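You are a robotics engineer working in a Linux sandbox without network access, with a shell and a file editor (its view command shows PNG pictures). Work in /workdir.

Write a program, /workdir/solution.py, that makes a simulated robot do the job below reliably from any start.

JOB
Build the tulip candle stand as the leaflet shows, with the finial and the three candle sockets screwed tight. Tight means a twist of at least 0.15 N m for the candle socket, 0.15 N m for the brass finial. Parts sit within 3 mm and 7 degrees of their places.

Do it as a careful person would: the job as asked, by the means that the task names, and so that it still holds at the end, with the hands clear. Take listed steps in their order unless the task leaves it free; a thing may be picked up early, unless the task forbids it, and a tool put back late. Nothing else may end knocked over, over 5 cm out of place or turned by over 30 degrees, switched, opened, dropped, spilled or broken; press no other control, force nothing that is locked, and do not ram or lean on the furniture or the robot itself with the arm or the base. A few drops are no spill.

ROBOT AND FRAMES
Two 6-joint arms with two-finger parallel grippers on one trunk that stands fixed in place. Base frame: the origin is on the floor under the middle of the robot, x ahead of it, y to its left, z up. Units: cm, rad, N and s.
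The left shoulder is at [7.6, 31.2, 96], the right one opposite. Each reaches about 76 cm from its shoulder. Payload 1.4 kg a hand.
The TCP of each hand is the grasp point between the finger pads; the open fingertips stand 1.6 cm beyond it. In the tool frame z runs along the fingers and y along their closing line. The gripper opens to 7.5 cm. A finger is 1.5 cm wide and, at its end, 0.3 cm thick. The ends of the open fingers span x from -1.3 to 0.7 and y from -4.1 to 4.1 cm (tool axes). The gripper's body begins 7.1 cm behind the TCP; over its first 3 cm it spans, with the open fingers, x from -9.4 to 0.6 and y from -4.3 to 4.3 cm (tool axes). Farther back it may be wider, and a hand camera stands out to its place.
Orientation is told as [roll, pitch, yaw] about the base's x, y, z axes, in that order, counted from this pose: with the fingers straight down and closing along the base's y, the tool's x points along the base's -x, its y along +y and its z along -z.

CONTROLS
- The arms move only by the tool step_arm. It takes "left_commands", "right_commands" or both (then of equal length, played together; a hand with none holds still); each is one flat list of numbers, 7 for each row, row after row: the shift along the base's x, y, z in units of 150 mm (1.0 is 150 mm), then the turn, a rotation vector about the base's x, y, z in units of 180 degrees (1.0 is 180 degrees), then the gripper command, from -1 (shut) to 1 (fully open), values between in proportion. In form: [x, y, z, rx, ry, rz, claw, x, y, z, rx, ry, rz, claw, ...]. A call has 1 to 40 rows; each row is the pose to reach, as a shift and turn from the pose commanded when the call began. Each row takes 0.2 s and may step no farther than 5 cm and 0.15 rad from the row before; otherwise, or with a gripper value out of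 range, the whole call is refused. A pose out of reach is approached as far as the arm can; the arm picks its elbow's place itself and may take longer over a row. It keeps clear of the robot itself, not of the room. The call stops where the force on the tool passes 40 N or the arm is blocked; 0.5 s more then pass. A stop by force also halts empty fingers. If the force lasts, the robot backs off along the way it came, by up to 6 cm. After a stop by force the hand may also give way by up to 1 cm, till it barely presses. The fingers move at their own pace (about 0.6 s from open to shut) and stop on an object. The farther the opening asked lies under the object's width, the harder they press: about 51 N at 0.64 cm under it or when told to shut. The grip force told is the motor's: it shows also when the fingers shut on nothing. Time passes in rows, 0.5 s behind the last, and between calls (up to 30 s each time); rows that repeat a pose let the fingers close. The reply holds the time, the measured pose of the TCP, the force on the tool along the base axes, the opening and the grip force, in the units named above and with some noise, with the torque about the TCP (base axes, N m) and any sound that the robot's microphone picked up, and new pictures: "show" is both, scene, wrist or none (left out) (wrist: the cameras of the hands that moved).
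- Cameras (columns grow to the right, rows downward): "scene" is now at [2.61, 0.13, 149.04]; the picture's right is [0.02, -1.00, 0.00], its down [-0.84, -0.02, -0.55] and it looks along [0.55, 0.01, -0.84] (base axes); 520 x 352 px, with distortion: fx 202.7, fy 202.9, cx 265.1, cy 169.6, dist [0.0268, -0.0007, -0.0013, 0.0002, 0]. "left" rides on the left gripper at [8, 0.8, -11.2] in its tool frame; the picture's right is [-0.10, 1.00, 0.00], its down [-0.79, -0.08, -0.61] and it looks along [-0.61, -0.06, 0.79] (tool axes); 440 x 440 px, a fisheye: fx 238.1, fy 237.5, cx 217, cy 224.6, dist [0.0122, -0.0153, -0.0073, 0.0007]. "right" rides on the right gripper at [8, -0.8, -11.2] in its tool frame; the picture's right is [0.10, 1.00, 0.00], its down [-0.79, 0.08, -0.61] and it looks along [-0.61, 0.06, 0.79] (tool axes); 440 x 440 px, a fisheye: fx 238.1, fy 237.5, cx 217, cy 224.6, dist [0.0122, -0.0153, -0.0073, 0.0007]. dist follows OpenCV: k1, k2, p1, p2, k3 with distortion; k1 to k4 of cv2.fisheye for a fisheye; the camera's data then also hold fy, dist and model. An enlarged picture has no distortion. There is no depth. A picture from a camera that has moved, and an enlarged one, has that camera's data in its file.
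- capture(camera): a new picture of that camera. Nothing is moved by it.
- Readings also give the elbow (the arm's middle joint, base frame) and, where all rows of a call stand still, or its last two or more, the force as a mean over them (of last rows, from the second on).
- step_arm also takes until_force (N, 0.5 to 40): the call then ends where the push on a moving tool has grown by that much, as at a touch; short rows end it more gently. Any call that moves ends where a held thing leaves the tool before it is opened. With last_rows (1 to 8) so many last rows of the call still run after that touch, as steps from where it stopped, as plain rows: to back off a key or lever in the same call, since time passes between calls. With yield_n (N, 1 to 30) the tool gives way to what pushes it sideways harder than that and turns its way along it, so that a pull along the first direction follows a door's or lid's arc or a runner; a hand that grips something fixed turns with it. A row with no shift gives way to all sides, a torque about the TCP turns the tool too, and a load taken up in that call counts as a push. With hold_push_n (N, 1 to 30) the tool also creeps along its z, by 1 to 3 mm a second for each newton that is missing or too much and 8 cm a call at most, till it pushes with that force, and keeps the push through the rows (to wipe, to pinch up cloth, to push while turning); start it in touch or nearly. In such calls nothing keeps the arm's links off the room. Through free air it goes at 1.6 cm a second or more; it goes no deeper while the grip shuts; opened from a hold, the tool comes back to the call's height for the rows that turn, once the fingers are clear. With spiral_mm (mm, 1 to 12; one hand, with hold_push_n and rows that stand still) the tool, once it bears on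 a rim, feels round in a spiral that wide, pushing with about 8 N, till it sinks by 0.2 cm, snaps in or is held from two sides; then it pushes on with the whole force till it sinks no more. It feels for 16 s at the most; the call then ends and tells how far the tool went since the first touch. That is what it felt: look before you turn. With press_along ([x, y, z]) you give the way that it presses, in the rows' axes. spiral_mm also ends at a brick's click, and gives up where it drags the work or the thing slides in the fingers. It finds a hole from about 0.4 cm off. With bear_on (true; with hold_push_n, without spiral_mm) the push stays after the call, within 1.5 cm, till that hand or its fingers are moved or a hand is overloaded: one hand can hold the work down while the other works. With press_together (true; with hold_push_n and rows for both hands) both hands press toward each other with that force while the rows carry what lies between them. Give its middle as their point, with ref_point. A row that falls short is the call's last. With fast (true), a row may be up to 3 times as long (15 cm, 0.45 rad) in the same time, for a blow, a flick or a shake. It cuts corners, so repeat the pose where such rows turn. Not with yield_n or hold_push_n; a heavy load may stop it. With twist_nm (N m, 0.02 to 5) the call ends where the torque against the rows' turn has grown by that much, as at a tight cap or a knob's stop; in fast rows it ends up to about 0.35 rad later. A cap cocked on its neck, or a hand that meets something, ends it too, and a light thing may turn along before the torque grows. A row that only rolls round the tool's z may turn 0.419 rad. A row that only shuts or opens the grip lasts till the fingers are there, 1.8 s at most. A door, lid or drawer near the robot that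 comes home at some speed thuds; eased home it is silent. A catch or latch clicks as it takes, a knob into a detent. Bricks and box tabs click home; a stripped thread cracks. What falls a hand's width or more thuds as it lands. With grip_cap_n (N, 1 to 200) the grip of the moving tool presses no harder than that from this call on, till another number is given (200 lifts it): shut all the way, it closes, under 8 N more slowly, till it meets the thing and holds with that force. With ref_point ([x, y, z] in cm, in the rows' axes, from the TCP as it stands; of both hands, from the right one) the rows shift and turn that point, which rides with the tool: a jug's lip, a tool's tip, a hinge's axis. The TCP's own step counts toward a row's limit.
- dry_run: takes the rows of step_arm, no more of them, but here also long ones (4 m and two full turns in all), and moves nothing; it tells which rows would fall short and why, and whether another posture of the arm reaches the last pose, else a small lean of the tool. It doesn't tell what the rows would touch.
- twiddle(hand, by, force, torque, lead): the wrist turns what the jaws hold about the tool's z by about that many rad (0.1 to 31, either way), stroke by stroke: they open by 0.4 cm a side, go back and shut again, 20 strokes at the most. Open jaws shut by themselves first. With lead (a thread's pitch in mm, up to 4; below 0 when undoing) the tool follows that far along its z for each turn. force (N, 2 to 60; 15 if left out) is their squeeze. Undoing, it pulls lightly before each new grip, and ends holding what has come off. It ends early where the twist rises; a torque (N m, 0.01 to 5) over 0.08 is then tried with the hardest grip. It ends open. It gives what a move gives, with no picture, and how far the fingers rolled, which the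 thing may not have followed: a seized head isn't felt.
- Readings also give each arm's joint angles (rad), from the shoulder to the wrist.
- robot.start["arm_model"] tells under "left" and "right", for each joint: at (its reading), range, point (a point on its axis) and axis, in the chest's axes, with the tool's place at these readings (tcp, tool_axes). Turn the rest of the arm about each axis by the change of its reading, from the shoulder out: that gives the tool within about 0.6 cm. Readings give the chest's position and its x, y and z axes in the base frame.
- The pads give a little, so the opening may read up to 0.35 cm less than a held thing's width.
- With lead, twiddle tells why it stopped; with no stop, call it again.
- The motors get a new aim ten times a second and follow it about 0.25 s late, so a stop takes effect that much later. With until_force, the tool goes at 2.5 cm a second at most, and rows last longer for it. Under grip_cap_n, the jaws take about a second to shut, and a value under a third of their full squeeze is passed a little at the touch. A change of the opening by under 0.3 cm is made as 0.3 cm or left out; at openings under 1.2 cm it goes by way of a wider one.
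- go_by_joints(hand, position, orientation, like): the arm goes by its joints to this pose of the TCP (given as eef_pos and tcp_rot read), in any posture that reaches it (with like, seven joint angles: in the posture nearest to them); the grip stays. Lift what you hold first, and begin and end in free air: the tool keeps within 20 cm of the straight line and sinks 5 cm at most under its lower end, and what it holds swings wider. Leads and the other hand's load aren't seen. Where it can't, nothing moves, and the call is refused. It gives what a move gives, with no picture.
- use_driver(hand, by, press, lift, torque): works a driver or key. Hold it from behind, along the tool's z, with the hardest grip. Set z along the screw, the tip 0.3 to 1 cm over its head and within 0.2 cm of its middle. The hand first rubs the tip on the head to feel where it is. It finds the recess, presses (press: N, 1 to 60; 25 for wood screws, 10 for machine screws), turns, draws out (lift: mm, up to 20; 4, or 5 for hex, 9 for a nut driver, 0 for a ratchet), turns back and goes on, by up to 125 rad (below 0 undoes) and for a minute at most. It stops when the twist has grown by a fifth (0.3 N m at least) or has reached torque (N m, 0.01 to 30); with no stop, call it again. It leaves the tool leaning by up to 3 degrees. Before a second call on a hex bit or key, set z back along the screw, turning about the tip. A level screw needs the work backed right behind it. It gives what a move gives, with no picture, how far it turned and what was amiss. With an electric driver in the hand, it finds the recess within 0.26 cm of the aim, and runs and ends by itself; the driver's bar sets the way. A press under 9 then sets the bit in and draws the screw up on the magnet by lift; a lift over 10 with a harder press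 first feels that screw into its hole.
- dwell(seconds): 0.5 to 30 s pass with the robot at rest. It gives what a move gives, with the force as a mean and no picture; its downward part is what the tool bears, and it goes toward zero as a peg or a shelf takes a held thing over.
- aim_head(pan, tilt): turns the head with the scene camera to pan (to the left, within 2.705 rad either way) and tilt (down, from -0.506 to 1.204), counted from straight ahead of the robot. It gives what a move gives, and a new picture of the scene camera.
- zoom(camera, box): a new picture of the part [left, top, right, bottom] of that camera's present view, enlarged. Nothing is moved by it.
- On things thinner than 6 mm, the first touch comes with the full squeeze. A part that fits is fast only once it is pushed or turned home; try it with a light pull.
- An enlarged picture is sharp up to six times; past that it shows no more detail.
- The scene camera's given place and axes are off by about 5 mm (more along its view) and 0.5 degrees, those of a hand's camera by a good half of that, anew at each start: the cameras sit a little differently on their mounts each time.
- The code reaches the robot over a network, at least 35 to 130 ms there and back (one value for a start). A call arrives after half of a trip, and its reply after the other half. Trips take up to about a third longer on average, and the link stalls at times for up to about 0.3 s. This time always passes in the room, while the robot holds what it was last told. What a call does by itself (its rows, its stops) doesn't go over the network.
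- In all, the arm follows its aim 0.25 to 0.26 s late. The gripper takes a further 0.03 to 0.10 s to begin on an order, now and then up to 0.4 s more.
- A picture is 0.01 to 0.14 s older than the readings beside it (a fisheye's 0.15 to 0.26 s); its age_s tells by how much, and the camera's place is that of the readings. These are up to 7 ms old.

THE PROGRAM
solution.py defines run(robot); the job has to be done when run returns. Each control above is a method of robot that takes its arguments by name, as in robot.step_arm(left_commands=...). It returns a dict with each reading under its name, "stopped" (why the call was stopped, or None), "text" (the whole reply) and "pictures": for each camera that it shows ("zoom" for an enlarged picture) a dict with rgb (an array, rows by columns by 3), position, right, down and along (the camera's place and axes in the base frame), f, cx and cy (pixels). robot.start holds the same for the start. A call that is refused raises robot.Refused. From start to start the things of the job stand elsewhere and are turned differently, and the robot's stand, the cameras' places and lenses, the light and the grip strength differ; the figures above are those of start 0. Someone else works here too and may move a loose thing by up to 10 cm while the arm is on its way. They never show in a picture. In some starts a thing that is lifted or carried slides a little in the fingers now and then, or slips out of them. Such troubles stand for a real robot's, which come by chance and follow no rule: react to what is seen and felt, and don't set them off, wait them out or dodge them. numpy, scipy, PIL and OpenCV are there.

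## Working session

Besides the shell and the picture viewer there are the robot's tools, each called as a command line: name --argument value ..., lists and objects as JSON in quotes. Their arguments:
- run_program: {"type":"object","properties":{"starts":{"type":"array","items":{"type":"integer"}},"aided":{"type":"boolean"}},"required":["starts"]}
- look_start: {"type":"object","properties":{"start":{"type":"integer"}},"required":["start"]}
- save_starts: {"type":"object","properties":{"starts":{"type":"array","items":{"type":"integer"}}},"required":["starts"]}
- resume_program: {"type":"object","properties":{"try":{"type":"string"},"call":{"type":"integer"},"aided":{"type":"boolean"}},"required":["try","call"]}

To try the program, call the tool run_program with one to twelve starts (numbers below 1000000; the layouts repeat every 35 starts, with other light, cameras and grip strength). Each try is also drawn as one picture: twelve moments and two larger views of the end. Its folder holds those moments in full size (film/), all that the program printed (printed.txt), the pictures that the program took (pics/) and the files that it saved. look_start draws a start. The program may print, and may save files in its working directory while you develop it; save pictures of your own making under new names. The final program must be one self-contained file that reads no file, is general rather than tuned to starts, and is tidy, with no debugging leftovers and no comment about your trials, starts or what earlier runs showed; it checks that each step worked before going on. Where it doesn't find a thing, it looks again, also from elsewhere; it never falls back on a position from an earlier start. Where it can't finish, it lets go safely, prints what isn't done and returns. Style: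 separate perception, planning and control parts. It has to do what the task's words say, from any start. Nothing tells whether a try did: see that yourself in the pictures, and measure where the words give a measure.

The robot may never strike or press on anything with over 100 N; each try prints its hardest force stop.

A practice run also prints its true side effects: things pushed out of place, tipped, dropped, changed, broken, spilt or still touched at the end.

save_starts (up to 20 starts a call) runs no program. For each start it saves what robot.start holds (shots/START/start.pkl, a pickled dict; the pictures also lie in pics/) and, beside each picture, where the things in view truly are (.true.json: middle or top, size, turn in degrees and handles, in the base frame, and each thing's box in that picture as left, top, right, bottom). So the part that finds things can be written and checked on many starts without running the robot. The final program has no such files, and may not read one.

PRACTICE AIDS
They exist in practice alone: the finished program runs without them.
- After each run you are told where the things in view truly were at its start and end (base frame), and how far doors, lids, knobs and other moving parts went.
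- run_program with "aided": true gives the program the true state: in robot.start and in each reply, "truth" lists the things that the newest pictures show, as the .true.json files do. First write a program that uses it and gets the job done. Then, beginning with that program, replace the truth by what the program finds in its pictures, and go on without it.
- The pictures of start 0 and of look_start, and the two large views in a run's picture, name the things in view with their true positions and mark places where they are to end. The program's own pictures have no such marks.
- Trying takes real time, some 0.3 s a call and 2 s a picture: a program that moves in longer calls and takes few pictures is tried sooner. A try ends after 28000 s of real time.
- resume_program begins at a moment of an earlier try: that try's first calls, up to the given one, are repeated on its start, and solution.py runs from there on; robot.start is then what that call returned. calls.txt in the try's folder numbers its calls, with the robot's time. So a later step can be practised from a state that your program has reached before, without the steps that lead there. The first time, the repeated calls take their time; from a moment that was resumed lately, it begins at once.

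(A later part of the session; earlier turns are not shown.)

```bash
cd /workdir; cat src/35_fit* src/37_find*
```

```text
# =====================================================================================
# Perception: pictures, and the fit of shapes to the edges in them
# =====================================================================================

def camera_pose(data):
    return pose(data['position'], square_up(np.array([data['right'], data['down'], data['along']], float).T))


class Lens:
    """How a camera, given as a frame, maps points to pixels."""

    def __init__(self, data, camera):
        self.camera = camera
        self.size = np.array(data['rgb'].shape[1::-1])
        self.focal = np.array([data['f'], data.get('fy', data['f'])], float)
        self.centre = np.array([data['cx'], data['cy']], float)
        self.model, self.dist = data.get('model'), data.get('dist')

    def lens(self, points):
        """Pixels of points given in the camera's axes."""
        if self.model == 'fisheye':
            off = np.maximum(np.hypot(points[:, 0], points[:, 1]), 1e-9)
            angle = np.arctan2(off, points[:, 2])
            square = np.minimum(angle, 1.2) ** 2
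            gain = angle * (1 + sum(k * square ** (i + 1) for i, k in enumerate(self.dist))) / off
            return points[:, :2] * gain[:, None] * self.focal + self.centre
        flat = points[:, :2] / np.maximum(points[:, 2:], 1e-3)
        if self.model is not None:
            k1, k2, p1, p2, k3 = self.dist
            x, y = flat.T
            square = np.minimum(x * x + y * y, 4)
            flat = flat * (1 + square * (k1 + square * (k2 + square * k3)))[:, None] + np.c_[
                2 * p1 * x * y + p2 * (square + 2 * x * x), p1 * (square + 2 * y * y) + 2 * p2 * x * y]
        return flat * self.focal + self.centre

    def project(self, points):
        return self.lens(apply(inv(self.camera.at), np.atleast_2d(points)))

    def slopes(self, points):
        """Pixels of the points, and how they move with the points (n x 2 x 3)."""
        nearby = self.project(np.vstack([points + 1e-3 * e for e in (0, X, Y, Z)])).reshape(4, -1, 2)
        return nearby[0], np.moveaxis(nearby[1:] - nearby[0], 0, 2) * 1e3

    def rays(self, pixels):
        """Directions of sight of pixels."""
        pixels = np.atleast_2d(pixels)
        flat = (pixels - self.centre) / self.focal

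        def direction():
            if self.model != 'fisheye':
                return np.c_[flat, np.ones(len(flat))]
            angle = np.maximum(np.linalg.norm(flat, axis=1, keepdims=True), 1e-9)
            return np.c_[flat * np.sin(angle) / angle, np.cos(angle)]

        for _ in range(6):
            flat = flat + 0.9 * (pixels - self.lens(direction())) / self.focal
        return unit(direction() @ self.camera.at[:3, :3].T)

    def on_level(self, pixels, height):
        """Where the sight lines of pixels meet a level plane."""
        eye, rays = self.camera.at[:3, 3], self.rays(pixels)
        return eye + rays * ((height - eye[2]) / np.minimum(rays[:, 2:], -1e-3))

    def inside(self, pixels, margin=3):
        within = np.all((pixels > margin) & (pixels < self.size - 1 - margin), axis=1)
        if self.model == 'fisheye':
            within &= np.linalg.norm((pixels - self.centre) / self.focal, axis=1) < 1.0
        return within


class Picture(Lens):
    """One picture, with the edges in it."""

    BINS = 8

    def __init__(self, data, camera):
        super().__init__(data, camera)
        self.rgb = np.ascontiguousarray(data['rgb'])
        tone = cv2.GaussianBlur(np.sqrt(self.rgb.astype(np.float32) + 12), (0, 0), 0.9)
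        self.slope = [cv2.Sobel(tone, cv2.CV_32F, *order, ksize=3) / 8 for order in ((1, 0), (0, 1))]
        self.grain = max(0.02, float(np.percentile(np.sqrt(sum(g ** 2 for g in self.slope).sum(axis=2)), 30)))
        self.maps = {}

    @staticmethod
    def sample(image, pixels):
        shape = pixels.shape[:-1]
        flat = pixels.reshape(shape[0], -1, 2).astype(np.float32)
        values = cv2.remap(image, flat, None, cv2.INTER_LINEAR, borderMode=cv2.BORDER_REPLICATE)
        return values.reshape(shape + image.shape[2:])

    @cached_property
    def tints(self):
        """How much each pixel has the colour of each material, with the table's wood as the reference."""
        red, green, blue = cv2.split(np.log(cv2.GaussianBlur(self.rgb.astype(np.float32), (0, 0), 0.7) + 10))
        light = green - np.percentile(green, 92)
        warmth = red - blue
        warmth = warmth - np.percentile(warmth[light > -0.35], 75)
        ruby, pale = ramp(red - green, 0.45, 0.7), ramp(light, -0.9, -0.5)
        tints = {'ruby': ruby, 'brass': ramp(warmth + 1.3 * np.maximum(light + 0.03, 0), 0.15, 0.4) * (1 - ruby),
                 'wax': pale * np.exp(-((warmth + 0.08) / 0.11) ** 2),
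                 'tray': ramp(light, -1.3, -1.0) * ramp(-warmth, 0.15, 0.23)}
        return {name: tint.astype(np.float32) for name, tint in tints.items()}

    def changes(self, earlier):
        """The pixels where something has come or gone since an earlier picture from the same place."""
        grid = np.stack(np.meshgrid(*map(np.arange, self.size)), axis=2).reshape(-1, 2)
        pixels = earlier.project(self.camera.at[:3, 3] + self.rays(grid)).reshape(*self.size[::-1], 2)
        now, then = (np.log(cv2.GaussianBlur(rgb.astype(np.float32), (0, 0), 1.5) + 20)
                     for rgb in (self.rgb, self.sample(earlier.rgb, pixels)))
        return (np.abs(now - then - cv2.blur(now - then, (81, 81))).max(axis=2) > 0.15).astype(np.uint8)

    def salience(self, strength):
        return strength ** 2 / (strength ** 2 + (2.5 * self.grain + 0.08) ** 2)

    def edges_across(self, pixels, normals, reach, keep=5):
        """For each pixel the edges that cross its normal within reach: their offsets and their worth."""
        steps = np.arange(-math.ceil(reach) - 1, math.ceil(reach) + 2)
        tangents = normals[:, ::-1] * (-1, 1)
        grid = (pixels[:, None, None] + steps[None, :, None, None] * normals[:, None, None]
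                + np.array([-1.5, 0, 1.5])[None, None, :, None] * tangents[:, None, None])
        gx, gy = (self.sample(g, grid).mean(axis=2) for g in self.slope)
        across = np.linalg.norm(gx * normals[:, None, :1] + gy * normals[:, None, 1:], axis=2)
        along = np.linalg.norm(gx * tangents[:, None, :1] + gy * tangents[:, None, 1:], axis=2)
        before, here, after = across[:, :-2], across[:, 1:-1], across[:, 2:]
        square_on = (here ** 2 / (here ** 2 + along[:, 1:-1] ** 2 + 1e-9)) ** 5
        worth = self.salience(here) * square_on * (0.6 + 0.4 * here / (across.max(axis=1, keepdims=True) + 1e-9))
        worth = worth * ((here > before) & (here >= after))
        offsets = steps[1:-1] + np.clip(0.5 * (after - before) / np.maximum(2 * here - before - after, 1e-6), -1, 1)
        best = np.argsort(-worth, axis=1)[:, :keep]
        return np.take_along_axis(offsets, best, 1), np.take_along_axis(worth, best, 1)

    def edge_maps(self, slack):
        """For each direction, how much more edge lies within slack pixels than is usual thereabouts."""
        if slack not in self.maps:
            gx, gy = self.slope
            xx, yy, xy = (gx * gx).sum(axis=2), (gy * gy).sum(axis=2), (gx * gy).sum(axis=2)
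            size, angle = np.sqrt(xx + yy), 0.5 * np.arctan2(2 * xy, xx - yy)
            ridge = self.salience(size) * (size >= 0.8 * cv2.dilate(size, np.ones((3, 3), np.uint8)))
            maps = []
            for k in range(self.BINS):
                one = (ridge * np.cos(angle - k * math.pi / self.BINS) ** 12).astype(np.float32)
                one = cv2.dilate(one, cv2.getStructuringElement(cv2.MORPH_ELLIPSE, (2 * slack - 1,) * 2))
                one = cv2.GaussianBlur(one, (0, 0), 0.4 + 0.4 * slack)
                maps.append(one - 0.6 * cv2.blur(one, (10 * slack + 11,) * 2))
            self.maps[slack] = np.array(maps)
        return self.maps[slack]


class Sighting:
    """The edge points of one body that one picture should show."""

    def __init__(self, picture, body, blockers, most=500):
        self.picture, self.body = picture, body
        at, eye = body.at, picture.camera.at[:3, 3]
        points, tangents, outward, outline, shows, colour = body.shape.edges(apply(inv(at), eye))
        index = np.flatnonzero(shows & picture.inside(picture.project(apply(at, points))))
        self.wanted, self.framed = np.count_nonzero(shows), len(index)
        spacing = body.shape.spacing * max(1.0, len(index) / (2 * most))
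        if len(index) > 2 * most:
            index = index[np.linspace(0, len(index) - 1, 2 * most).astype(int)]
        lifted = apply(at, points + 0.03 * outward)
        for other in dict.fromkeys([body, *blockers]):
            back = inv(other.at)
            index = index[~other.shape.hides(apply(back, eye), apply(back, lifted[index]))]
        pixels, slope = picture.slopes(apply(at, points[index]))
        along = np.einsum('nij,nj->ni', slope, tangents[index] @ at[:3, :3].T)
        normals = unit(along)[:, ::-1] * (-1, 1)
        outward = np.einsum('nij,nj->ni', slope, outward[index] @ at[:3, :3].T)
        self.normals = normals * np.where(np.sum(normals * outward, axis=1, keepdims=True) < 0, -1, 1)
        self.points, self.pixels = points[index], pixels
        self.outline, self.colour = outline[index], colour[index]
        self.weights = np.where(self.outline, 1.0, 0.6) * np.minimum(np.linalg.norm(along, axis=1) * spacing / 3, 1)
        self.scale = float(np.median(np.linalg.norm(slope, axis=2))) if len(index) else 1.0
        self.offsets = self.worth = None

    def __len__(self):
        return len(self.points)

    def search(self, reach):
        self.offsets, self.worth = self.picture.edges_across(self.pixels, self.normals, reach)

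    def misses(self, pixels, tolerance):
        """How far the likeliest edge lies from each point, and how much it counts."""
        gaps = self.offsets - np.sum((pixels - self.pixels) * self.normals, axis=1, keepdims=True)
        likely = self.worth / (1 + (gaps / tolerance) ** 2) ** 2
        best = np.argmax(likely, axis=1)[:, None]
        return np.take_along_axis(gaps, best, 1)[:, 0], np.take_along_axis(likely, best, 1)[:, 0]

    def support(self, tolerance=2.5):
        """The share of the expected edges that the picture does show."""
        if len(self) < 6:
            return 0.0
        self.search(2 * tolerance)
        return float(np.sum(self.misses(self.pixels, tolerance)[1] * self.weights) / np.sum(self.weights))

    def edge_scores(self, pixels, slack):
        """For each of some sets of pixels that the points might take, how much edge of the right direction lies there."""
        picture = self.picture
        x, y = np.moveaxis(np.clip(np.round(pixels), 0, picture.size - 1).astype(int), 2, 0)
        bins = np.round(np.arctan2(*self.normals.T[::-1]) / math.pi * picture.BINS).astype(int) % picture.BINS
        return picture.edge_maps(slack)[bins, y, x] @ self.weights / self.weights.sum()

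    def contrast(self, tint, shifts):
        """How much more of a tint lies just inside the outline than just outside, for each shift in pixels."""
        pixels, step = self.pixels[self.outline] + shifts[:, None], 2 * self.normals[self.outline]
        tint = self.picture.tints[tint]
        return np.mean(Picture.sample(tint, pixels - step) - Picture.sample(tint, pixels + step), axis=1)

    def motion(self):
        """Present pixels of the points, their slopes by the body's twist, and that twist's by the estimate."""
        body, camera = self.body.at, self.picture.camera.at
        points = apply(body, self.points)
        pixels, slope = self.picture.slopes(points)
        by_twist = np.concatenate([slope, np.cross((points - body[:3, 3])[:, None], slope)], 2)
        return pixels, by_twist, self.body.slope() - lever(body[:3, 3] - camera[:3, 3]) @ self.picture.camera.slope()

    def doubt(self):
        """By how many pixels the points are uncertain."""
        _, by_twist, rows = self.motion()
        cov = rows @ self.body.estimate.cov @ rows.T
        return math.sqrt(max(0.0, np.mean(np.sum(by_twist @ cov * by_twist, axis=(1, 2)))))


class Fit:
    """Corrects the estimate until the bodies' edges lie on those in the pictures."""

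    def __init__(self, estimate, pictures, bodies, blockers):
        self.estimate, self.pictures, self.bodies, self.blockers = estimate, pictures, bodies, blockers
        self.prior = estimate.save()

    def sighting(self, picture, body, most=400):
        return Sighting(picture, body, self.blockers, most)

    def undo(self):
        self.estimate.restore(self.prior)

    @staticmethod
    def condensed(errors, by_twist, rows):
        """The same least-squares term in six rows."""
        basis, triangle = np.linalg.qr(by_twist)
        return basis.T @ errors, triangle @ rows

    def step(self, terms, prior):
        if terms:
            errors, rows = zip(*terms)
            self.estimate.correct(np.concatenate(errors), np.vstack(rows), prior)

    def refine(self, tolerances=(5, 3, 2, 1.5), views=None, prior=None):
        views = views or [(picture, body) for picture in self.pictures for body in self.bodies]
        for tolerance in tolerances:
            sightings = [s for s in (self.sighting(*view) for view in views) if len(s) >= 6]
            views = [(s.picture, s.body) for s in sightings]
            for s in sightings:
                s.search(2 * tolerance + 1)
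            for _ in range(3):
                terms = []
                for s in sightings:
                    pixels, by_twist, rows = s.motion()
                    gaps, likely = s.misses(pixels, tolerance)
                    share = min(1.0, 100 / np.sum(s.weights))
                    noise = math.hypot(0.5 * tolerance, s.body.shape.error * s.scale)
                    weight = np.sqrt(likely * s.weights * share) / noise
                    across = np.einsum('ni,nij->nj', s.normals, by_twist)
                    terms.append(self.condensed(-gaps * weight, across * weight[:, None], rows))
                self.step(terms, prior or self.prior)
        return self

    def slide(self, picture, bodies, reach, turns=(0.0,), scales=(1.0,)):
        """Finds where in the picture, within reach pixels, the bodies' edges fit best, and moves them there."""
        sightings = [s for s in (self.sighting(picture, body, 200) for body in bodies) if len(s) >= 6]
        if not sightings:
            return self
        pixels = np.vstack([s.pixels for s in sightings])
        normals = np.vstack([s.normals for s in sightings])
        weights = np.concatenate([s.weights for s in sightings])
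        middle, best = pixels.mean(axis=0), (-np.inf, None)
        slack = 2 if np.ptp(pixels, axis=0).max() < 220 else 3
        span = int(reach) // slack * slack
        margin = span + 40
        maps = np.pad(picture.edge_maps(slack), ((0, 0), (margin, margin), (margin, margin)))
        steps = np.arange(-span, span + 1, slack)
        nearness = 1 - 0.15 * np.add.outer(steps ** 2, steps ** 2) / max(span, 1) ** 2
        for turn in turns:
            bins = np.round((np.arctan2(normals[:, 1], normals[:, 0]) + turn) / math.pi * picture.BINS).astype(int)
            for scale in scales:
                matrix = scale * rot(Z * turn)[:2, :2]
                moved = np.clip(np.round((pixels - middle) @ matrix.T + middle), -39, picture.size + 38)
                total = 0
                for (x, y), k, weight in zip(moved.astype(int) + margin, bins % picture.BINS, weights):
                    total = total + weight * maps[k, y - span:y + span + 1:slack, x - span:x + span + 1:slack]
                total = total * nearness
                row, column = np.unravel_index(np.argmax(total), total.shape)
                if total[row, column] > best[0]:
                    best = total[row, column], (matrix, np.array([steps[column], steps[row]]))
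        matrix, shift = best[1]
        before = self.estimate.save()
        for _ in range(3):
            terms = []
            for s in sightings:
                now, by_twist, rows = s.motion()
                weight = math.sqrt(3 / len(pixels)) / slack
                errors = now - ((s.pixels - middle) @ matrix.T + middle + shift)
                terms.append(self.condensed(errors.ravel() * weight, by_twist.reshape(-1, 6) * weight, rows))
            self.step(terms, before)
        return self

    def seek(self, picture, bodies):
        """Finds bodies, all together, in a picture in which they are too uncertain to be refined at once."""
        sightings = [s for s in (self.sighting(picture, body, 150) for body in bodies) if len(s) >= 12]
        doubt = np.median([s.doubt() for s in sightings]) if sightings else 0
        if doubt > 2:
            bodies, pixels = [s.body for s in sightings], np.vstack([s.pixels for s in sightings])
            warp = min(0.03, 0.5 * doubt / np.sqrt(np.sum(pixels.var(axis=0))))
            wide = doubt > 10
            self.slide(picture, bodies, min(3 * doubt + 4, 150), (0, -warp, warp) if wide else (0.0,),
                       (1, 1 - 1.5 * warp, 1 + 1.5 * warp) if wide else (1.0,))
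            self.refine((5, 3), [(picture, body) for body in bodies], self.estimate.save())

    def run(self, groups):
        """Finds group after group of bodies in each picture, then fits them all together."""
        for picture in self.pictures:
            for group in groups:
                self.seek(picture, group)
        return self.refine()

    def promising(self, body, twists, count=5):
        """Those few of many twists of a body, from where it was expected, that put its edges nearest to edges in the pictures."""
        local = nudged(body.nominal, self.prior[0][body.block])
        scores, places = np.zeros(len(twists)), []
        for picture in self.pictures:
            sighting = self.sighting(picture, body, 60)
            turned = np.einsum('nij,mj->nmi', Rotation.from_rotvec(twists[:, 3:]).as_matrix(), sighting.points @ local[:3, :3].T)
            points = apply(body.parent.at, turned + (local[:3, 3] + twists[:, :3])[:, None])
            if len(sighting):
                pixels = picture.project(points.reshape(-1, 3)).reshape(len(twists), -1, 2)
                scores += sighting.edge_scores(pixels, 3) * sighting.weights.sum()
                places.append(points)
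        chosen = []
        while places and len(chosen) < count and np.isfinite(scores).any():
            chosen.append(np.argmax(scores))
            scores[np.linalg.norm(places[0] - places[0][chosen[-1]], axis=2).max(axis=1) < 0.35] = -np.inf
        return twists[chosen]

    def retry(self, body, twists):
        """Fits again from other starting poses of a body, and keeps what the pictures bear out best."""
        best = self.support([body]) + 0.03, self.estimate.save()
        views = [(picture, body) for picture in self.pictures]
        mean, cov = self.estimate.save()
        for twist in twists:
            start, wide, prior = mean.copy(), cov.copy(), self.prior[1].copy()
            start[body.block] = self.prior[0][body.block] + twist
            prior[body.block, body.block] += np.outer(twist, twist)
            wide[body.block, body.block] += prior[body.block, body.block]
            self.estimate.restore((start, wide))
            self.refine((8, 5, 3), views, (start, wide))
            if self.support([body]) > best[0] - 0.05:
                self.refine((3, 2, 1.5), prior=(self.prior[0], prior))
                best = max(best, (self.support([body]), self.estimate.save()), key=lambda option: option[0])
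        self.estimate.restore(best[1])
        return self

    def support(self, bodies, pictures=None):
        """The share of some bodies' expected edges that the pictures show."""
        sightings = [self.sighting(picture, body) for picture in pictures or self.pictures for body in bodies]
        return sum(s.support() * len(s) for s in sightings) / max(sum(len(s) for s in sightings), 1)

# =====================================================================================
# Perception: the table, and the search for parts on it
# =====================================================================================

class Layout:
    """A map of the trays, and of the stretch of table that they span."""

    CELL, CORNER, SIZE = 0.5, np.array([10.0, -80.0]), (160, 320)

    def __init__(self, outlines):
        corners = np.round([cv2.boxPoints(box) for box in outlines]).astype(np.int32)
        self.trays = sorted((self.CORNER + self.CELL * np.array(box[0][::-1]) for box in outlines), key=lambda at: -at[1])
        self.places = [np.mean(self.trays, axis=0), *self.trays]
        self.on_tray, self.within = self.depth(corners), self.depth([cv2.convexHull(np.vstack(corners))])

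    @classmethod
    def outlines(cls, picture, level):
        """The rectangles, in cells, of the two largest patches in a picture that look like trays."""
        cells = np.stack(np.meshgrid(*map(np.arange, cls.SIZE), indexing='ij'), axis=2).reshape(-1, 2)
        pixels = picture.project(np.c_[cls.CORNER + cls.CELL * cells, np.full(len(cells), level + 1.0)])
        grey = (Picture.sample(picture.tints['tray'], pixels.reshape(*cls.SIZE, 2)) > 0.6).astype(np.uint8)
        grey = cv2.morphologyEx(grey, cv2.MORPH_OPEN, np.ones((2, 2), np.uint8))
        patches = cv2.findContours(grey, cv2.RETR_EXTERNAL, cv2.CHAIN_APPROX_SIMPLE)[0]
        boxes = [cv2.minAreaRect(patch) for patch in sorted(patches, key=cv2.contourArea, reverse=True)]
        return [box for box in boxes if 18 < min(box[1]) * cls.CELL and max(box[1]) * cls.CELL < 42
                and 28 < cls.CORNER[0] + box[0][1] * cls.CELL < 66][:2]

    @classmethod
    def depth(cls, polygons):
        """How far each cell lies within some polygons; outside of them it is below zero."""
        mask = cv2.fillPoly(np.zeros(cls.SIZE, np.uint8), list(polygons), 1)
        return cls.CELL * (cv2.distanceTransform(mask, cv2.DIST_L2, 5) - cv2.distanceTransform(1 - mask, cv2.DIST_L2, 5))

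    def lookup(self, values, points):
        cells = np.round((np.asarray(points)[..., :2] - self.CORNER) / self.CELL)
        cells = np.clip(cells, 0, np.array(self.SIZE) - 1).astype(int)
        return values[cells[..., 0], cells[..., 1]]

    def ground(self, points):
        """How high above the table a thing stands at these points."""
        return TRAY_FLOOR * ramp(self.lookup(self.on_tray, points), -1.0, 1.0)

    def room(self, points):
        """How far these points are from the trays and from where the table may end."""
        return np.minimum(-self.lookup(self.on_tray, points), self.lookup(self.within, points) + 3.0)


class Match:
    """A place where a picture seems to show a part of some kind in one of its ways to rest."""

    def __init__(self, camera, kind, shape, rest, place, score):
        self.camera, self.kind, self.shape, self.score = camera, kind, shape, score
        self.rest, self.at = rest, shifted(rest, place)

    def spread(self, propped=False):
        """How far the part may be from there, if it rests flat or else is propped up on something."""
        lying = is_lying(self.at)
        yaw = 0.1 if self.kind.round and not lying else 6
        return spread(0.7, 12, 0.8, 1.5 * yaw) if propped else spread(0.5, 2 if lying else 0.2, 0.1 if lying else 0.03, yaw)

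    def differs(self, other):
        marks = np.array([(0, 0, 0), (0, 0, self.kind.height), self.kind.grip_point])
        return self.shape is not other.shape or np.abs(apply(self.at, marks) - apply(other.at, marks)).max() > 0.9


def gap_between(one, other):
    """How far apart two parts or matches are, seen from above."""
    one, other = (thing.kind.cylinders(thing.at) for thing in (one, other))
    return np.min(cdist(one[:, :2], other[:, :2]) - one[:, 3:4] - other[:, 3])


def uncovered(picture, parts):
    """The pixels that none of these parts takes up."""
    mask = np.ones(picture.size[::-1], np.uint8)
    rim = np.array([heading(k * math.pi / 6) for k in range(12)])
    for part in parts:
        for x, y, radius, low, high in part.kind.bulk:
            corners = np.vstack([(x, y, z) + (radius + 0.25) * rim for z in (low, high + 0.25)])
            pixels = picture.project(apply(part.at, corners))
            if picture.inside(pixels, -100).all():
                cv2.fillConvexPoly(mask, cv2.convexHull(np.round(pixels).astype(np.int32)), 0)
    return mask


def distinct(matches, count):
    """The first few matches that differ from each other."""
    chosen = []
    for match in matches:
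        if len(chosen) < count and all(match.differs(other) for other in chosen):
            chosen.append(match)
    return chosen


def search(picture, mask, kind, rests, shape, layout, level, bonus=0.0):
    """The places on the table where a kind, resting in one of some ways, fits the edges and tints in a mask of a picture."""
    tint = cv2.blur(picture.tints[kind.tint], (5, 5)) * mask
    rows, columns = np.nonzero(tint[::2, ::2] > 0.3)
    seeds, eye = 2.0 * np.c_[columns, rows], picture.camera.at[:3, 3]
    found = []
    for rest in rests if len(seeds) else ():
        mark = apply(rest, kind.mark)
        spots = picture.on_level(seeds, level + TRAY_FLOOR + mark[2])
        spots = picture.on_level(seeds, level + layout.ground(spots - mark)[:, None] + mark[2])
        usable = np.flatnonzero((layout.lookup(layout.within, spots - mark) > -14) & picture.inside(seeds))
        cells = np.floor(spots[usable, :2] / (0.11 * (eye[2] - level))).astype(int) @ (1000, 1)
        for cell in np.unique(cells):
            members = usable[cells == cell]
            centre = spots[members].mean(axis=0)
            sighting = Sighting(picture, Anchor(None, shifted(rest, centre - mark), shape), [], 50)
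            if len(members) < 4 or sighting.framed < 0.9 * sighting.wanted or sighting.outline.sum() < 8:
                continue
            shifts = seeds[members] - picture.project(centre)
            scores = sighting.edge_scores(sighting.pixels + shifts[:, None], 2) + 0.5 * sighting.contrast(kind.tint, shifts)
            found += [Match(picture.camera, kind, shape, rest, spots[members[i]] - mark, scores[i] + bonus)
                      for i in np.argsort(-scores)[:12:3] if scores[i] > kind.likeness * (1 - 2 * bonus)]
    return found
```

```bash
cd /workdir; cat src/30_estimate*; cat dev.py; cat mk.sh; cat lint.py; cat off.py; cat replay.py; cat lg.sh
```

```text
# =====================================================================================
# Perception: one joint estimate of where the cameras, the hands and the parts are
# =====================================================================================

def spread(shift, lean, height=None, yaw=None):
    """Standard deviations of a pose, from centimetres and degrees."""
    return np.array([shift, shift, shift if height is None else height,
                     lean * DEG, lean * DEG, (lean if yaw is None else yaw) * DEG])


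class Estimate:
    """A Gaussian over all the small corrections that the frames need."""

    def __init__(self):
        self.mean, self.cov = np.zeros(0), np.zeros((0, 0))

    def add(self, deviations):
        block = slice(len(self.mean), len(self.mean) + len(deviations))
        self.mean = np.r_[self.mean, np.zeros(len(deviations))]
        self.cov = block_diag(self.cov, np.diag(np.square(deviations)))
        return block

    def restart(self, block, deviations, rows=None):
        """Makes a block zero: a new unknown, or one that follows from the others by rows."""
        change = np.eye(len(self.mean))
        change[block] = 0 if rows is None else rows
        self.cov = change @ self.cov @ change.T
        self.mean = self.mean.copy()
        self.mean[block] = 0
        self.loosen(block, deviations)

    def loosen(self, block, deviations):
        self.cov = self.cov.copy()
        self.cov[block, block] += np.diag(np.square(deviations))

    def save(self):
        return self.mean, self.cov

    def restore(self, saved):
        self.mean, self.cov = saved

    def correct(self, errors, rows, prior=None):
        """One Gauss-Newton step that brings weighted errors, with their slopes, to terms with a prior."""
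        mean, cov = prior or self.save()
        information = rows.T @ rows
        pull = information @ (self.mean - mean) - rows.T @ errors
        cov = np.linalg.solve(np.eye(len(mean)) + cov @ information, cov)
        self.cov = (cov + cov.T) / 2
        self.mean = mean + self.cov @ pull


class Anchor:
    """A pose that is taken as given."""

    def __init__(self, estimate, at=None, shape=None):
        self.estimate, self.shape = estimate, shape
        self.at = np.eye(4) if at is None else at

    def slope(self):
        return np.zeros((6, len(self.estimate.mean)))


class Frame:
    """An uncertain pose relative to a parent; with a shape it is a body."""

    def __init__(self, parent, nominal, deviations, shape=None):
        self.estimate, self.parent, self.nominal, self.shape = parent.estimate, parent, nominal, shape
        self.block = self.estimate.add(deviations)

    @property
    def local(self):
        return nudged(self.nominal, self.estimate.mean[self.block])

    @property
    def at(self):
        return self.parent.at @ self.local

    def slope(self):
        """How the frame's twist, in the base's axes, depends on the estimate."""
        above = self.parent.at
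        rows = lever(above[:3, :3] @ self.local[:3, 3]) @ self.parent.slope()
        rows[:, self.block] += both(above[:3, :3])
        return rows

    def seen_from(self, other):
        """The pose in another frame, and its slope in that frame's axes."""
        here, there = self.at, other.at
        return inv(there) @ here, both(there[:3, :3].T) @ (self.slope() - lever(here[:3, 3] - there[:3, 3]) @ other.slope())

    def doubt(self, other):
        """Standard deviations of the pose in another frame."""
        rows = self.seen_from(other)[1]
        return np.sqrt(np.maximum(np.sum(rows @ self.estimate.cov * rows, axis=1), 0))

    def put(self, parent, nominal, deviations):
        """Forgets where the frame was."""
        self.parent, self.nominal = parent, nominal
        self.estimate.restart(self.block, deviations)

    def attach(self, parent, deviations, keep=np.eye(6)):
        """Lets the frame ride on another parent from where it is now; keep maps the doubt that it takes along."""
        nominal, rows = self.seen_from(parent)
        self.parent, self.nominal = parent, nominal
        self.estimate.restart(self.block, deviations, keep @ rows)

    def loosen(self, deviations):
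        self.estimate.loosen(self.block, deviations)

# ---------------------------------------------------------------- development hooks
import pickle, time, os, traceback, sys
from PIL import Image
np.set_printoptions(precision=2, suppress=True, linewidth=200)
MM = np.array([10, 10, 10, 1 / DEG, 1 / DEG, 1 / DEG])
REC = []; SHOT = [0]; TAG = ['']
def packed(r):
    if not r.get('pictures'): return r
    return dict(r, pictures={k: dict(p, rgb=cv2.imencode('.png', np.ascontiguousarray(p['rgb']))[1].tobytes()) for k, p in r['pictures'].items()})
def watch(s, r):
    for line in r.get('text', '').splitlines():
        if any(w in line.lower() for w in ('sound', 'heard', 'crack', 'thud', 'click')): print('   [call %d: %s]' % (s.n, line[:150]))
class Recorder:
    def __init__(s, robot):
        s.r = robot; s.start = robot.start; s.Refused = robot.Refused; s.n = 0; s.clock = robot.start['clock']; s.last = robot.start; s.truth = {}
        s.f = open('rec.pkl', 'wb'); pickle.dump(('start', {}, robot.start), s.f)
    def __getattr__(s, name):
        def call(**kw):
            if s.n > LIMIT: raise KeyboardInterrupt('call limit')
            r = getattr(s.r, name)(**kw); s.n += 1; s.last = r; s.clock = r.get('clock', s.clock)
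            if s.f.tell() > 30e6: s.f.close(); s.f = open('rec.pkl.%05d' % s.n, 'wb')
            pickle.dump((name, kw, packed(r)), s.f); s.f.flush(); watch(s, r)
            if r.get('truth'): s.truth = {i: t for i, t in enumerate(list(r['truth']) + list(s.truth.values())[:16])}
            if any('out of reach' in k for k in r): print('   [call %d fell short]' % s.n)
            if r.get('stopped'): print('   [call %d stopped: %s]' % (s.n, r['stopped']))
            return r
        return call
def overlay(fit, pic, scale=1.0):
    im = cv2.resize(pic.rgb, None, fx=scale, fy=scale, interpolation=cv2.INTER_CUBIC)
    for b in fit.bodies:
        s = fit.sighting(pic, b, 300)
        col = (0, 255, 255) if isinstance(b, Arm) else (255, 0, 255) if isinstance(b.parent, Arm) else (0, 255, 0)
        for u in s.pixels:
            cv2.circle(im, tuple(int(round(16 * x)) for x in (u + 0.5) * scale - 0.5), 14, col, -1, cv2.LINE_AA, 4)
    return im[::-1, ::-1] if pic.camera.at[2, 1] > 0 else im
def name_of(b): return b.side if isinstance(b, Arm) else b.kind.name.split()[-1] if hasattr(b, 'kind') else 'holder'
_run = Eyes.fit
def report(fit, t0=None):
    if not fit.bodies or QUIET[0]: return fit
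    TAG[0] = '>'.join([f.name for f in traceback.extract_stack() if f.name in TRACED][-2:]) + TAG[0][-6:] * TAG[0].endswith(' retry') * (t0 == 1)
    SHOT[0] += 1; text = []; now = fit.estimate.save(); cam = fit.pictures[0].camera
    fit.estimate.restore(fit.prior); before = [inv(cam.at) @ b.at for b in fit.bodies]; fit.estimate.restore(now)
    for b, p in zip(fit.bodies, before):
        sups = [(lambda s: '%.2f/%d' % (s.support(), len(s)))(fit.sighting(pic, b)) for pic in fit.pictures]
        if any(not x.endswith('/0') for x in sups):
            text.append('%s %s d%.1f' % (name_of(b), ','.join(sups), 10 * np.linalg.norm((inv(cam.at) @ b.at)[:3, 3] - p[:3, 3])))
    print('  #%d %s: %s' % (SHOT[0], TAG[0], '; '.join(text[:18 if any(w in TAG[0] for w in ('missing', 'survey', 'check_round')) else 5])))
    ims = [np.ascontiguousarray(overlay(fit, p)) for p in fit.pictures]
    h = max(i.shape[0] for i in ims)
    im = np.hstack([np.pad(i, ((0, h - i.shape[0]), (0, 0), (0, 0))) for i in ims])
    cv2.putText(im, '%d %s' % (SHOT[0], TAG[0]), (4, 18), 0, 0.6, (255, 255, 0), 2)
    Image.fromarray(im).save('f%03d.jpg' % SHOT[0], quality=88)
    return fit
Eyes.fit = lambda *a, **k: report(_run(*a, **k))
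_retry = Fit.retry
def retry_logged(fit, *a, **k):
    TAG[0] += ' retry'; return report(_retry(fit, *a, **k), 1)
Fit.retry = retry_logged
def things(reply):
    t = reply.get('truth', [])
    return t
class _P(pickle.Pickler):
    def persistent_id(s, o):
        if isinstance(o, Recorder): return 'robot'
        if isinstance(o, (type, Kind, Shape)):
            for k, v in globals().items():
                if v is o and (k.isupper() or isinstance(o, type)): return 'g:' + k if not (isinstance(o, type) and o.__module__ != __name__) else None
            if isinstance(o, Shape):
                for k, v in globals().items():
                    if isinstance(v, Kind) and v.shape is o: return 's:' + k
                    if isinstance(v, Kind) and v.stored is o: return 't:' + k
        return None
def _pic_state(p): return {k: v for k, v in p.__dict__.items() if k not in ('slope', 'maps', 'tints')}
def _pic_set(p, d):
    p.__dict__.update(d); p.maps = {}
    tone = cv2.GaussianBlur(np.sqrt(p.rgb.astype(np.float32) + 12), (0, 0), 0.9)
    p.slope = [cv2.Sobel(tone, cv2.CV_32F, *order, ksize=3) / 8 for order in ((1, 0), (0, 1))]
Picture.__getstate__, Picture.__setstate__ = _pic_state, _pic_set
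def checkpoint(job, name):
    with open('ck_%s.pkl' % name, 'wb') as f: _P(f).dump((job, SHOT[0], job.robot.n, job.robot.clock))
    print('== checkpoint %s at call %d' % (name, job.robot.n))
def restore(robot, path):
    class U(pickle.Unpickler):
        def persistent_load(s, p):
            return robot if p == 'robot' else globals()[p[2:]] if p[0] == 'g' else globals()[p[2:]].shape if p[0] == 's' else globals()[p[2:]].stored
    job, SHOT[0], robot.n, _ = U(open(path, 'rb')).load()
    return job

TRACED = 'survey need calibrate approach pick line_up poise feed lower check_seated screw tow missing search_with examine check_round'.split()
JOB = [None]
def traced(cls, name, after):
    inner = getattr(cls, name)
    def outer(self, *a, **k):
        out = inner(self, *a, **k); text = after(self, out, *a, **k)
        if text: print('   ', name, text)
        return out
    setattr(cls, name, outer)
def F(v): return np.array2string(np.asarray(v, float), precision=1, suppress_small=True, separator=' ')
traced(Hands, 'inspect', lambda s, out, part, seat, r: 'miss %s sd %s' % (F(seat.miss(part) * MM), F(part.doubt(seat.parent)[:3] * 10)))
traced(Hands, 'align', lambda s, out, arm, seat, *a: F(seat.miss(arm.held) * MM))
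traced(Hands, 'clasp', lambda s, out, arm, kind, sq: 'w %.2f sq %d' % (arm.width, sq) if not (kind.screws and sq == kind.squeeze and arm.held is None and kind in [p.kind for p in s.eyes.stand]) else '')
traced(Hands, 'turn', lambda s, out, arm, seat, angle: '%s %d deg T %s f %s w %.2f az %d' % (out, angle / DEG, arm.torque, F(arm.force), arm.width, attitude(arm.at)[0] / DEG))
traced(Hands, 'is_tight', lambda s, out, arm, seat: '%s T %s w %.2f miss %.1f' % (out, TW[-6:], arm.width, 10 * seat.miss(seat.part)[2]))
TW = []
traced(Arm, 'follow', lambda s, out, *a, **k: TW.append(round(float(s.torque[2]), 2)))
traced(Hands, 'start_thread', lambda s, out, arm, seat: '%s miss %s f %s' % (out, F(seat.miss(arm.held) * MM), F(arm.force)))
traced(Planner, 'choose_fetch', lambda s, out, *a: out and '%s at %s tilt %d az %d' % (out[0].side, F(out[1].at[:3, 3]), out[2] / DEG + .5, out[3] / DEG))
traced(Planner, 'choose_tow', lambda s, out, *a: out and '%s %s' % (out[0].side, [(F(p[:2, 3]), round(azimuth_of(p[:3, 0]) / DEG)) for p in out[2][::6]]))
traced(Planner, 'choose_stroke', lambda s, out, arm, seat: out[1] and '%s tilt %d angle %d' % (arm.side, out[1] / DEG + .5, out[3] / DEG + .5))
traced(Eyes, 'adopt', lambda s, out, part, m: bool(s.background) and '%s %s lean %d yaw %d score %.2f' % (part.kind, F(m.at[:3, 3]), lean_of(m.at) / DEG, part.yaw / DEG, m.score))
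def nearest_truth(part):
    ts = [t for t in JOB[0].robot.truth.values() if part.kind.name.split()[-1] in t['name']]
    t = min(ts, key=lambda t: np.linalg.norm(np.array(t['centre'][:2]) - part.middle[:2]), default=None)
    return t and (t['centre'], t.get('tilt'), t.get('yaw'))
QUIET = [False]
_examine = Eyes.examine
def examine_logged(s, part, pictures):
    QUIET[0] = True
    try: _examine(s, part, pictures)
    finally: QUIET[0] = False
    report(Fit(s.estimate, pictures, [part], [*s.arms, *s.parts]))
    print('    examined', part.kind, 'OK' if part in s.parts else 'REJECTED', F(part.middle), 'lean %d yaw %d' % (lean_of(part.at) / DEG, part.yaw / DEG), nearest_truth(part))
Eyes.examine = examine_logged
traced(Eyes, 'survey', lambda s, out: 'lost %s foot %s' % ([p.kind for p in s.lost], F(s.foot.at[:3, 3])))
traced(Arm, 'move', lambda s, out, *a, **k: any(f.name == 'feed' for f in traceback.extract_stack()[-5:-2]) and s.held and min((F(t.miss(s.held)[:3] * 10) for t in JOB[0].seats[BRANCH] if np.linalg.norm(t.miss(s.held)[:2]) < 1), default=''))
_insist = Job.insist; COUNT = [0]
def insist(job, step, *a):
    name = step.__name__ if step.__name__ != 'mount' else '%s%d' % (a[0].kind.name.split()[-1], sum(s.done for s in job.seats[a[0].kind]) + 1)
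    if step.__name__ == 'mount': checkpoint(job, name)
    print('STEP', name, 'clock %.0f' % job.robot.clock, F(a[0].at[:3, 3]) if step.__name__ == 'mount' else ''); sys.stdout.flush()
    if STOP_AT and name == STOP_AT: raise Trouble('dev stop')
    return _insist(job, step, *a)
Job.insist = insist
STOP_AT = None; LIMIT = 1700
_prepare = Job.prepare
Job.prepare = lambda job: None if job.seats else _prepare(job)
def run(robot):
    robot = Recorder(robot); real = sys.stdout; sys.stdout = open('log.txt', 'w', buffering=1)
    try:
        if robot.start['clock'] > 0: job = restore(robot, open('/workdir/resume.txt').read().strip())
        else: job = Job(robot); job.robot = robot
        JOB[0] = job; print('first call', robot.n)
        try: job.build()
        except Trouble as trouble: print('Giving up:', trouble)
        job.finish(); print('clock', robot.clock)
    except BaseException: traceback.print_exc(file=sys.stdout)
    sys.stdout.close(); sys.stdout = real; step = ''; shown = 0
    lines = open('log.txt').read().splitlines()
    for line in lines:
        if line.startswith('STEP'): step = line.split()[1]
        if line.startswith(('Trouble', 'Giving')) and shown < 12: print(step, line[:100]); shown += 1
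    print('\n'.join(l[:150] for l in (lines[-6:] if any('Traceback' in l for l in lines) else lines[-2:])))
#!/bin/bash
cd /workdir; cat src/*.py "$@" > solution.py; python -m py_compile solution.py && python lint.py
"finds undefined global names and unknown attributes in solution.py"
import ast,builtins,sys,symtable
src=open('/workdir/solution.py').read(); tree=ast.parse(src)
top=symtable.symtable(src,'s','exec'); known={s.get_name() for s in top.get_symbols() if s.is_assigned() or s.is_imported() or s.is_namespace()}|set(dir(builtins))
used=set()
def walk(t):
    for s in t.get_symbols():
        if s.is_referenced() and (s.is_global() or t is top):
            used.add(s.get_name())
            if s.get_name() not in known: print('undefined',s.get_name(),'in',t.get_name())
    for c in t.get_children(): walk(c)
walk(top)
print('unused globals',sorted(known-set(dir(builtins))-used-{'run'}))
attrs={n.attr for n in ast.walk(tree) if isinstance(n,ast.Attribute) and isinstance(n.ctx,ast.Load)}
defs={f.name for c in tree.body if isinstance(c,ast.ClassDef) for f in c.body if isinstance(f,ast.FunctionDef)}
sets={n.attr for n in ast.walk(tree) if isinstance(n,ast.Attribute) and isinstance(n.ctx,ast.Store)}|{n.id for c in tree.body if isinstance(c,ast.ClassDef) for a in c.body if isinstance(a,ast.Assign) for n in ast.walk(a) if isinstance(n,ast.Name)}
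print('unused members',sorted(x for x in (defs|sets)-attrs if not x.startswith('__')))
import numpy as np,cv2,math,os,time,pickle,traceback
lib=set().union(*map(dir,(np,np.linalg,np.ndarray,cv2,math,list,dict,str,set,os,time,pickle,traceback,sys,sys.stdout)))
print('unknown attrs',sorted(attrs-defs-sets-lib))
print('long lines',sum(len(l)>130 for l in src.splitlines()))
"offline harness: execs a run's solution (or the present sources) so that checkpoints can be loaded"
import glob,pickle,sys,numpy as np
def boot(extra=('dev.py',)):
    src=''.join(open(f).read() for f in sorted(glob.glob('/workdir/src/*.py')))+''.join(open('/workdir/'+f).read() for f in extra)
    import __main__
    exec(compile(src,'src','exec'),__main__.__dict__)
def load(path,pics=True):
    R=[]
    for name in sorted(glob.glob(path+'*')):
        f=open(name,'rb')
        try:
            while 1: R.append(pickle.load(f))
        except (EOFError,pickle.UnpicklingError): pass
    import cv2
    for _,_,r in R:
        for p in (r.get('pictures') or {}).values():
            if isinstance(p['rgb'],bytes) and pics: p['rgb']=cv2.imdecode(np.frombuffer(p['rgb'],np.uint8),1)
    return R
"replay.py run checkpoint [pictures]: runs the present code from a checkpoint against recorded replies (perception test)"
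import sys,os,off,time
RUN,ck=sys.argv[1:3]; most=int(sys.argv[3]) if len(sys.argv)>3 else 8
off.boot(tuple(['dev.py']+sys.argv[4:]))
R=off.load('/workdir/runs/%s/rec.pkl'%RUN,False)
first=int(open('/workdir/runs/%s/log.txt'%RUN).readline().split()[-1]) if R[0][2]['clock']>0 else 0
os.makedirs('/workdir/v/rp',exist_ok=True); os.chdir('/workdir/v/rp'); os.system('rm -f f*.jpg')
class Done(BaseException): pass
class Tape:
    Refused=type('Refused',(Exception,),{})
    def __init__(s): s.start=R[0][2]; s.pics=0
    def __getattr__(s,name):
        def call(**kw):
            k=s.i+1
            if name=='step_arm' and R[k][0]!='step_arm': return dict(s.lastmove,stopped=None)
            while R[k][0]!=name or R[k][1].get('camera')!=kw.get('camera'):
                for a in job.arms: a.read(R[k][2])
                k+=1
            s.i=k; r=R[k][2]
            if name=='step_arm': s.lastmove=r
            if r.get('pictures'):
                s.pics+=1
                if s.pics>most: raise Done()
                r=dict(r,pictures={c:dict(p,rgb=cv2.imdecode(np.frombuffer(p['rgb'],np.uint8),1)) for c,p in r['pictures'].items()})
            return r
        return call
tape=Tape(); robot=Recorder(tape); job=restore(robot,'/workdir/runs/%s/ck_%s.pkl'%(RUN,ck)); tape.i=robot.n-first
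t0=time.time()
try: job.build()
except Done: print('done',time.time()-t0)
#!/bin/bash
# lg.sh RUN STEP [lines] [width]: log of one step, shortened
f=runs/$1/log.txt; [ -f $f ] || f=runs/$1/printed.txt
awk -v s="$2" '/^STEP/{on=($2==s)} on' $f | grep -v "^== check" | sed -E 's/(left|right) [0-9.]+\/[0-9]+(,[0-9.]+\/[0-9]+)? d[0-9.]+; //; s/ sd \[.*//; s/^ +//; s/line_up>//; s/pick>//' | cut -c1-${4:-95} | head -${3:-40}
```

```bash
cd /workdir; ls runs | tail -14; for r in runs/023_start*; do echo "$r: $(grep -c is_tight $r/log.txt)"; done; grep -h -B1 "is_tight" runs/023_start{70,71,72,77}/log.txt | grep -v "^--" | sed -E 's/^ +//' | cut -c1-120 | head -90
```

```text
022_start2
022_start3
023_start70
023_start71
023_start72
023_start75
023_start77
023_start80
023_start81
023_start84
023_start86
023_start87
023_start88
023_start89
runs/023_start70: 10
runs/023_start71: 12
runs/023_start72: 11
runs/023_start75: 7
runs/023_start77: 4
runs/023_start80: 15
runs/023_start81: 11
runs/023_start84: 17
runs/023_start86: 17
runs/023_start87: 8
runs/023_start88: 11
runs/023_start89: 7
clasp w 2.58 sq 48
is_tight False T [0.03, 0.03, 0.08, 0.09, 0.04, 0.06] w 2.58 miss 6.3
clasp w 2.58 sq 48
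is_tight True T [0.06, 0.24, 0.05, -0.06, 0.24, 0.3] w 2.58 miss -0.1
clasp w 2.79 sq 48
is_tight False T [0.02, 0.08, 0.05, 0.01, 0.04, 0.04] w 2.79 miss 1.8
clasp w 2.79 sq 48
is_tight False T [0.04, 0.02, 0.05, 0.01, 0.06, 0.03] w 2.79 miss 1.0
clasp w 2.75 sq 48
is_tight False T [0.01, 0.07, 0.01, 0.02, 0.05, 0.02] w 2.75 miss -0.5
clasp w 2.65 sq 48
is_tight False T [0.04, 0.07, 0.05, 0.06, 0.06, 0.07] w 2.65 miss -0.5
clasp w 2.65 sq 48
is_tight True T [0.06, 0.07, 0.05, 0.0, 0.27, 0.36] w 2.65 miss -0.2
clasp w 2.75 sq 48
is_tight True T [-0.05, 0.14, 0.22, 0.21, 0.28, 0.35] w 2.75 miss 0.2
clasp w 2.79 sq 48
is_tight False T [0.19, 0.22, 0.16, 0.11, 0.08, 0.1] w 2.69 miss -0.6
clasp w 2.82 sq 48
is_tight True T [0.11, 0.08, 0.1, 0.01, -0.01, 0.33] w 2.82 miss -0.8
clasp w 2.63 sq 48
is_tight False T [0.06, 0.02, 0.03, 0.01, 0.02, 0.06] w 2.63 miss 5.5
clasp w 2.60 sq 48
is_tight False T [0.03, 0.02, 0.0, 0.0, 0.04, 0.02] w 2.60 miss 4.4
clasp w 2.60 sq 48
is_tight False T [0.01, 0.03, 0.05, 0.0, 0.04, 0.05] w 2.60 miss 4.0
clasp w 2.60 sq 48
is_tight False T [0.05, 0.05, -0.01, 0.08, 0.01, -0.02] w 2.60 miss 4.0
clasp w 2.60 sq 48
is_tight False T [0.05, 0.06, 0.0, 0.03, -0.03, 0.06] w 2.60 miss 3.5
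clasp w 2.60 sq 48
is_tight False T [0.02, 0.01, 0.06, 0.04, 0.03, 0.05] w 2.60 miss 2.9
clasp w 2.63 sq 48
is_tight False T [0.05, 0.04, -0.05, 0.0, 0.05, 0.01] w 2.60 miss 1.8
clasp w 2.60 sq 48
is_tight True T [0.05, -0.01, 0.19, 0.25, 0.26, 0.3] w 2.60 miss 1.1
clasp w 2.78 sq 48
is_tight False T [0.03, 0.04, 0.03, 0.05, 0.08, 0.03] w 2.78 miss 3.2
clasp w 2.81 sq 48
is_tight True T [-0.04, -0.06, -0.05, 0.15, 0.28, 0.34] w 2.81 miss 1.2
clasp w 2.68 sq 48
is_tight True T [-0.09, 0.04, -0.03, 0.08, 0.1, 0.3] w 2.65 miss -0.0
clasp w 2.78 sq 48
is_tight True T [0.02, -0.02, 0.05, -0.06, 0.25, 0.4] w 2.78 miss -0.5
clasp w 2.58 sq 48
is_tight False T [0.03, 0.04, 0.08, 0.09, 0.03, 0.07] w 2.58 miss 2.3
clasp w 2.62 sq 48
is_tight False T [0.06, 0.05, 0.03, 0.09, 0.08, 0.09] w 2.62 miss 1.2
clasp w 2.62 sq 48
is_tight False T [0.04, 0.05, 0.02, 0.03, 0.06, 0.06] w 2.58 miss 0.8
clasp w 2.58 sq 48
is_tight False T [0.01, -0.01, -0.01, -0.02, 0.0, 0.04] w 2.58 miss 0.4
clasp w 2.62 sq 48
is_tight False T [0.02, 0.03, 0.0, 0.0, 0.03, 0.06] w 2.62 miss 0.3
clasp w 2.58 sq 48
is_tight True T [-0.03, 0.21, 0.22, 0.26, 0.23, 0.31] w 2.58 miss -0.4
clasp w 2.77 sq 48
is_tight True T [-0.04, -0.16, -0.01, 0.15, 0.27, 0.31] w 2.77 miss 0.5
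clasp w 2.81 sq 48
is_tight False T [0.06, 0.07, 0.05, 0.03, 0.07, 0.05] w 2.81 miss -0.4
clasp w 2.77 sq 48
is_tight True T [0.0, 0.12, -0.03, 0.0, 0.27, 0.44] w 2.77 miss -0.4
clasp w 2.81 sq 48
is_tight False T [0.01, 0.04, 0.04, 0.04, 0.02, 0.03] w 2.81 miss 1.5
clasp w 2.66 sq 48
is_tight True T [-0.04, 0.3, 0.1, -0.03, 0.24, 0.31] w 2.66 miss -0.2
clasp w 2.59 sq 48
is_tight False T [0.06, 0.01, 0.08, 0.06, 0.04, 0.06] w 2.59 miss 5.8
clasp w 2.58 sq 48
is_tight False T [0.01, 0.07, 0.03, 0.02, 0.06, 0.04] w 2.56 miss 0.9
clasp w 2.59 sq 48
is_tight False T [0.13, 0.19, 0.15, 0.17, 0.21, 0.2] w 2.59 miss 0.4
clasp w 2.59 sq 48
is_tight True T [0.2, 0.68, 0.01, -0.01, 0.27, 0.65] w 2.59 miss 0.3
```

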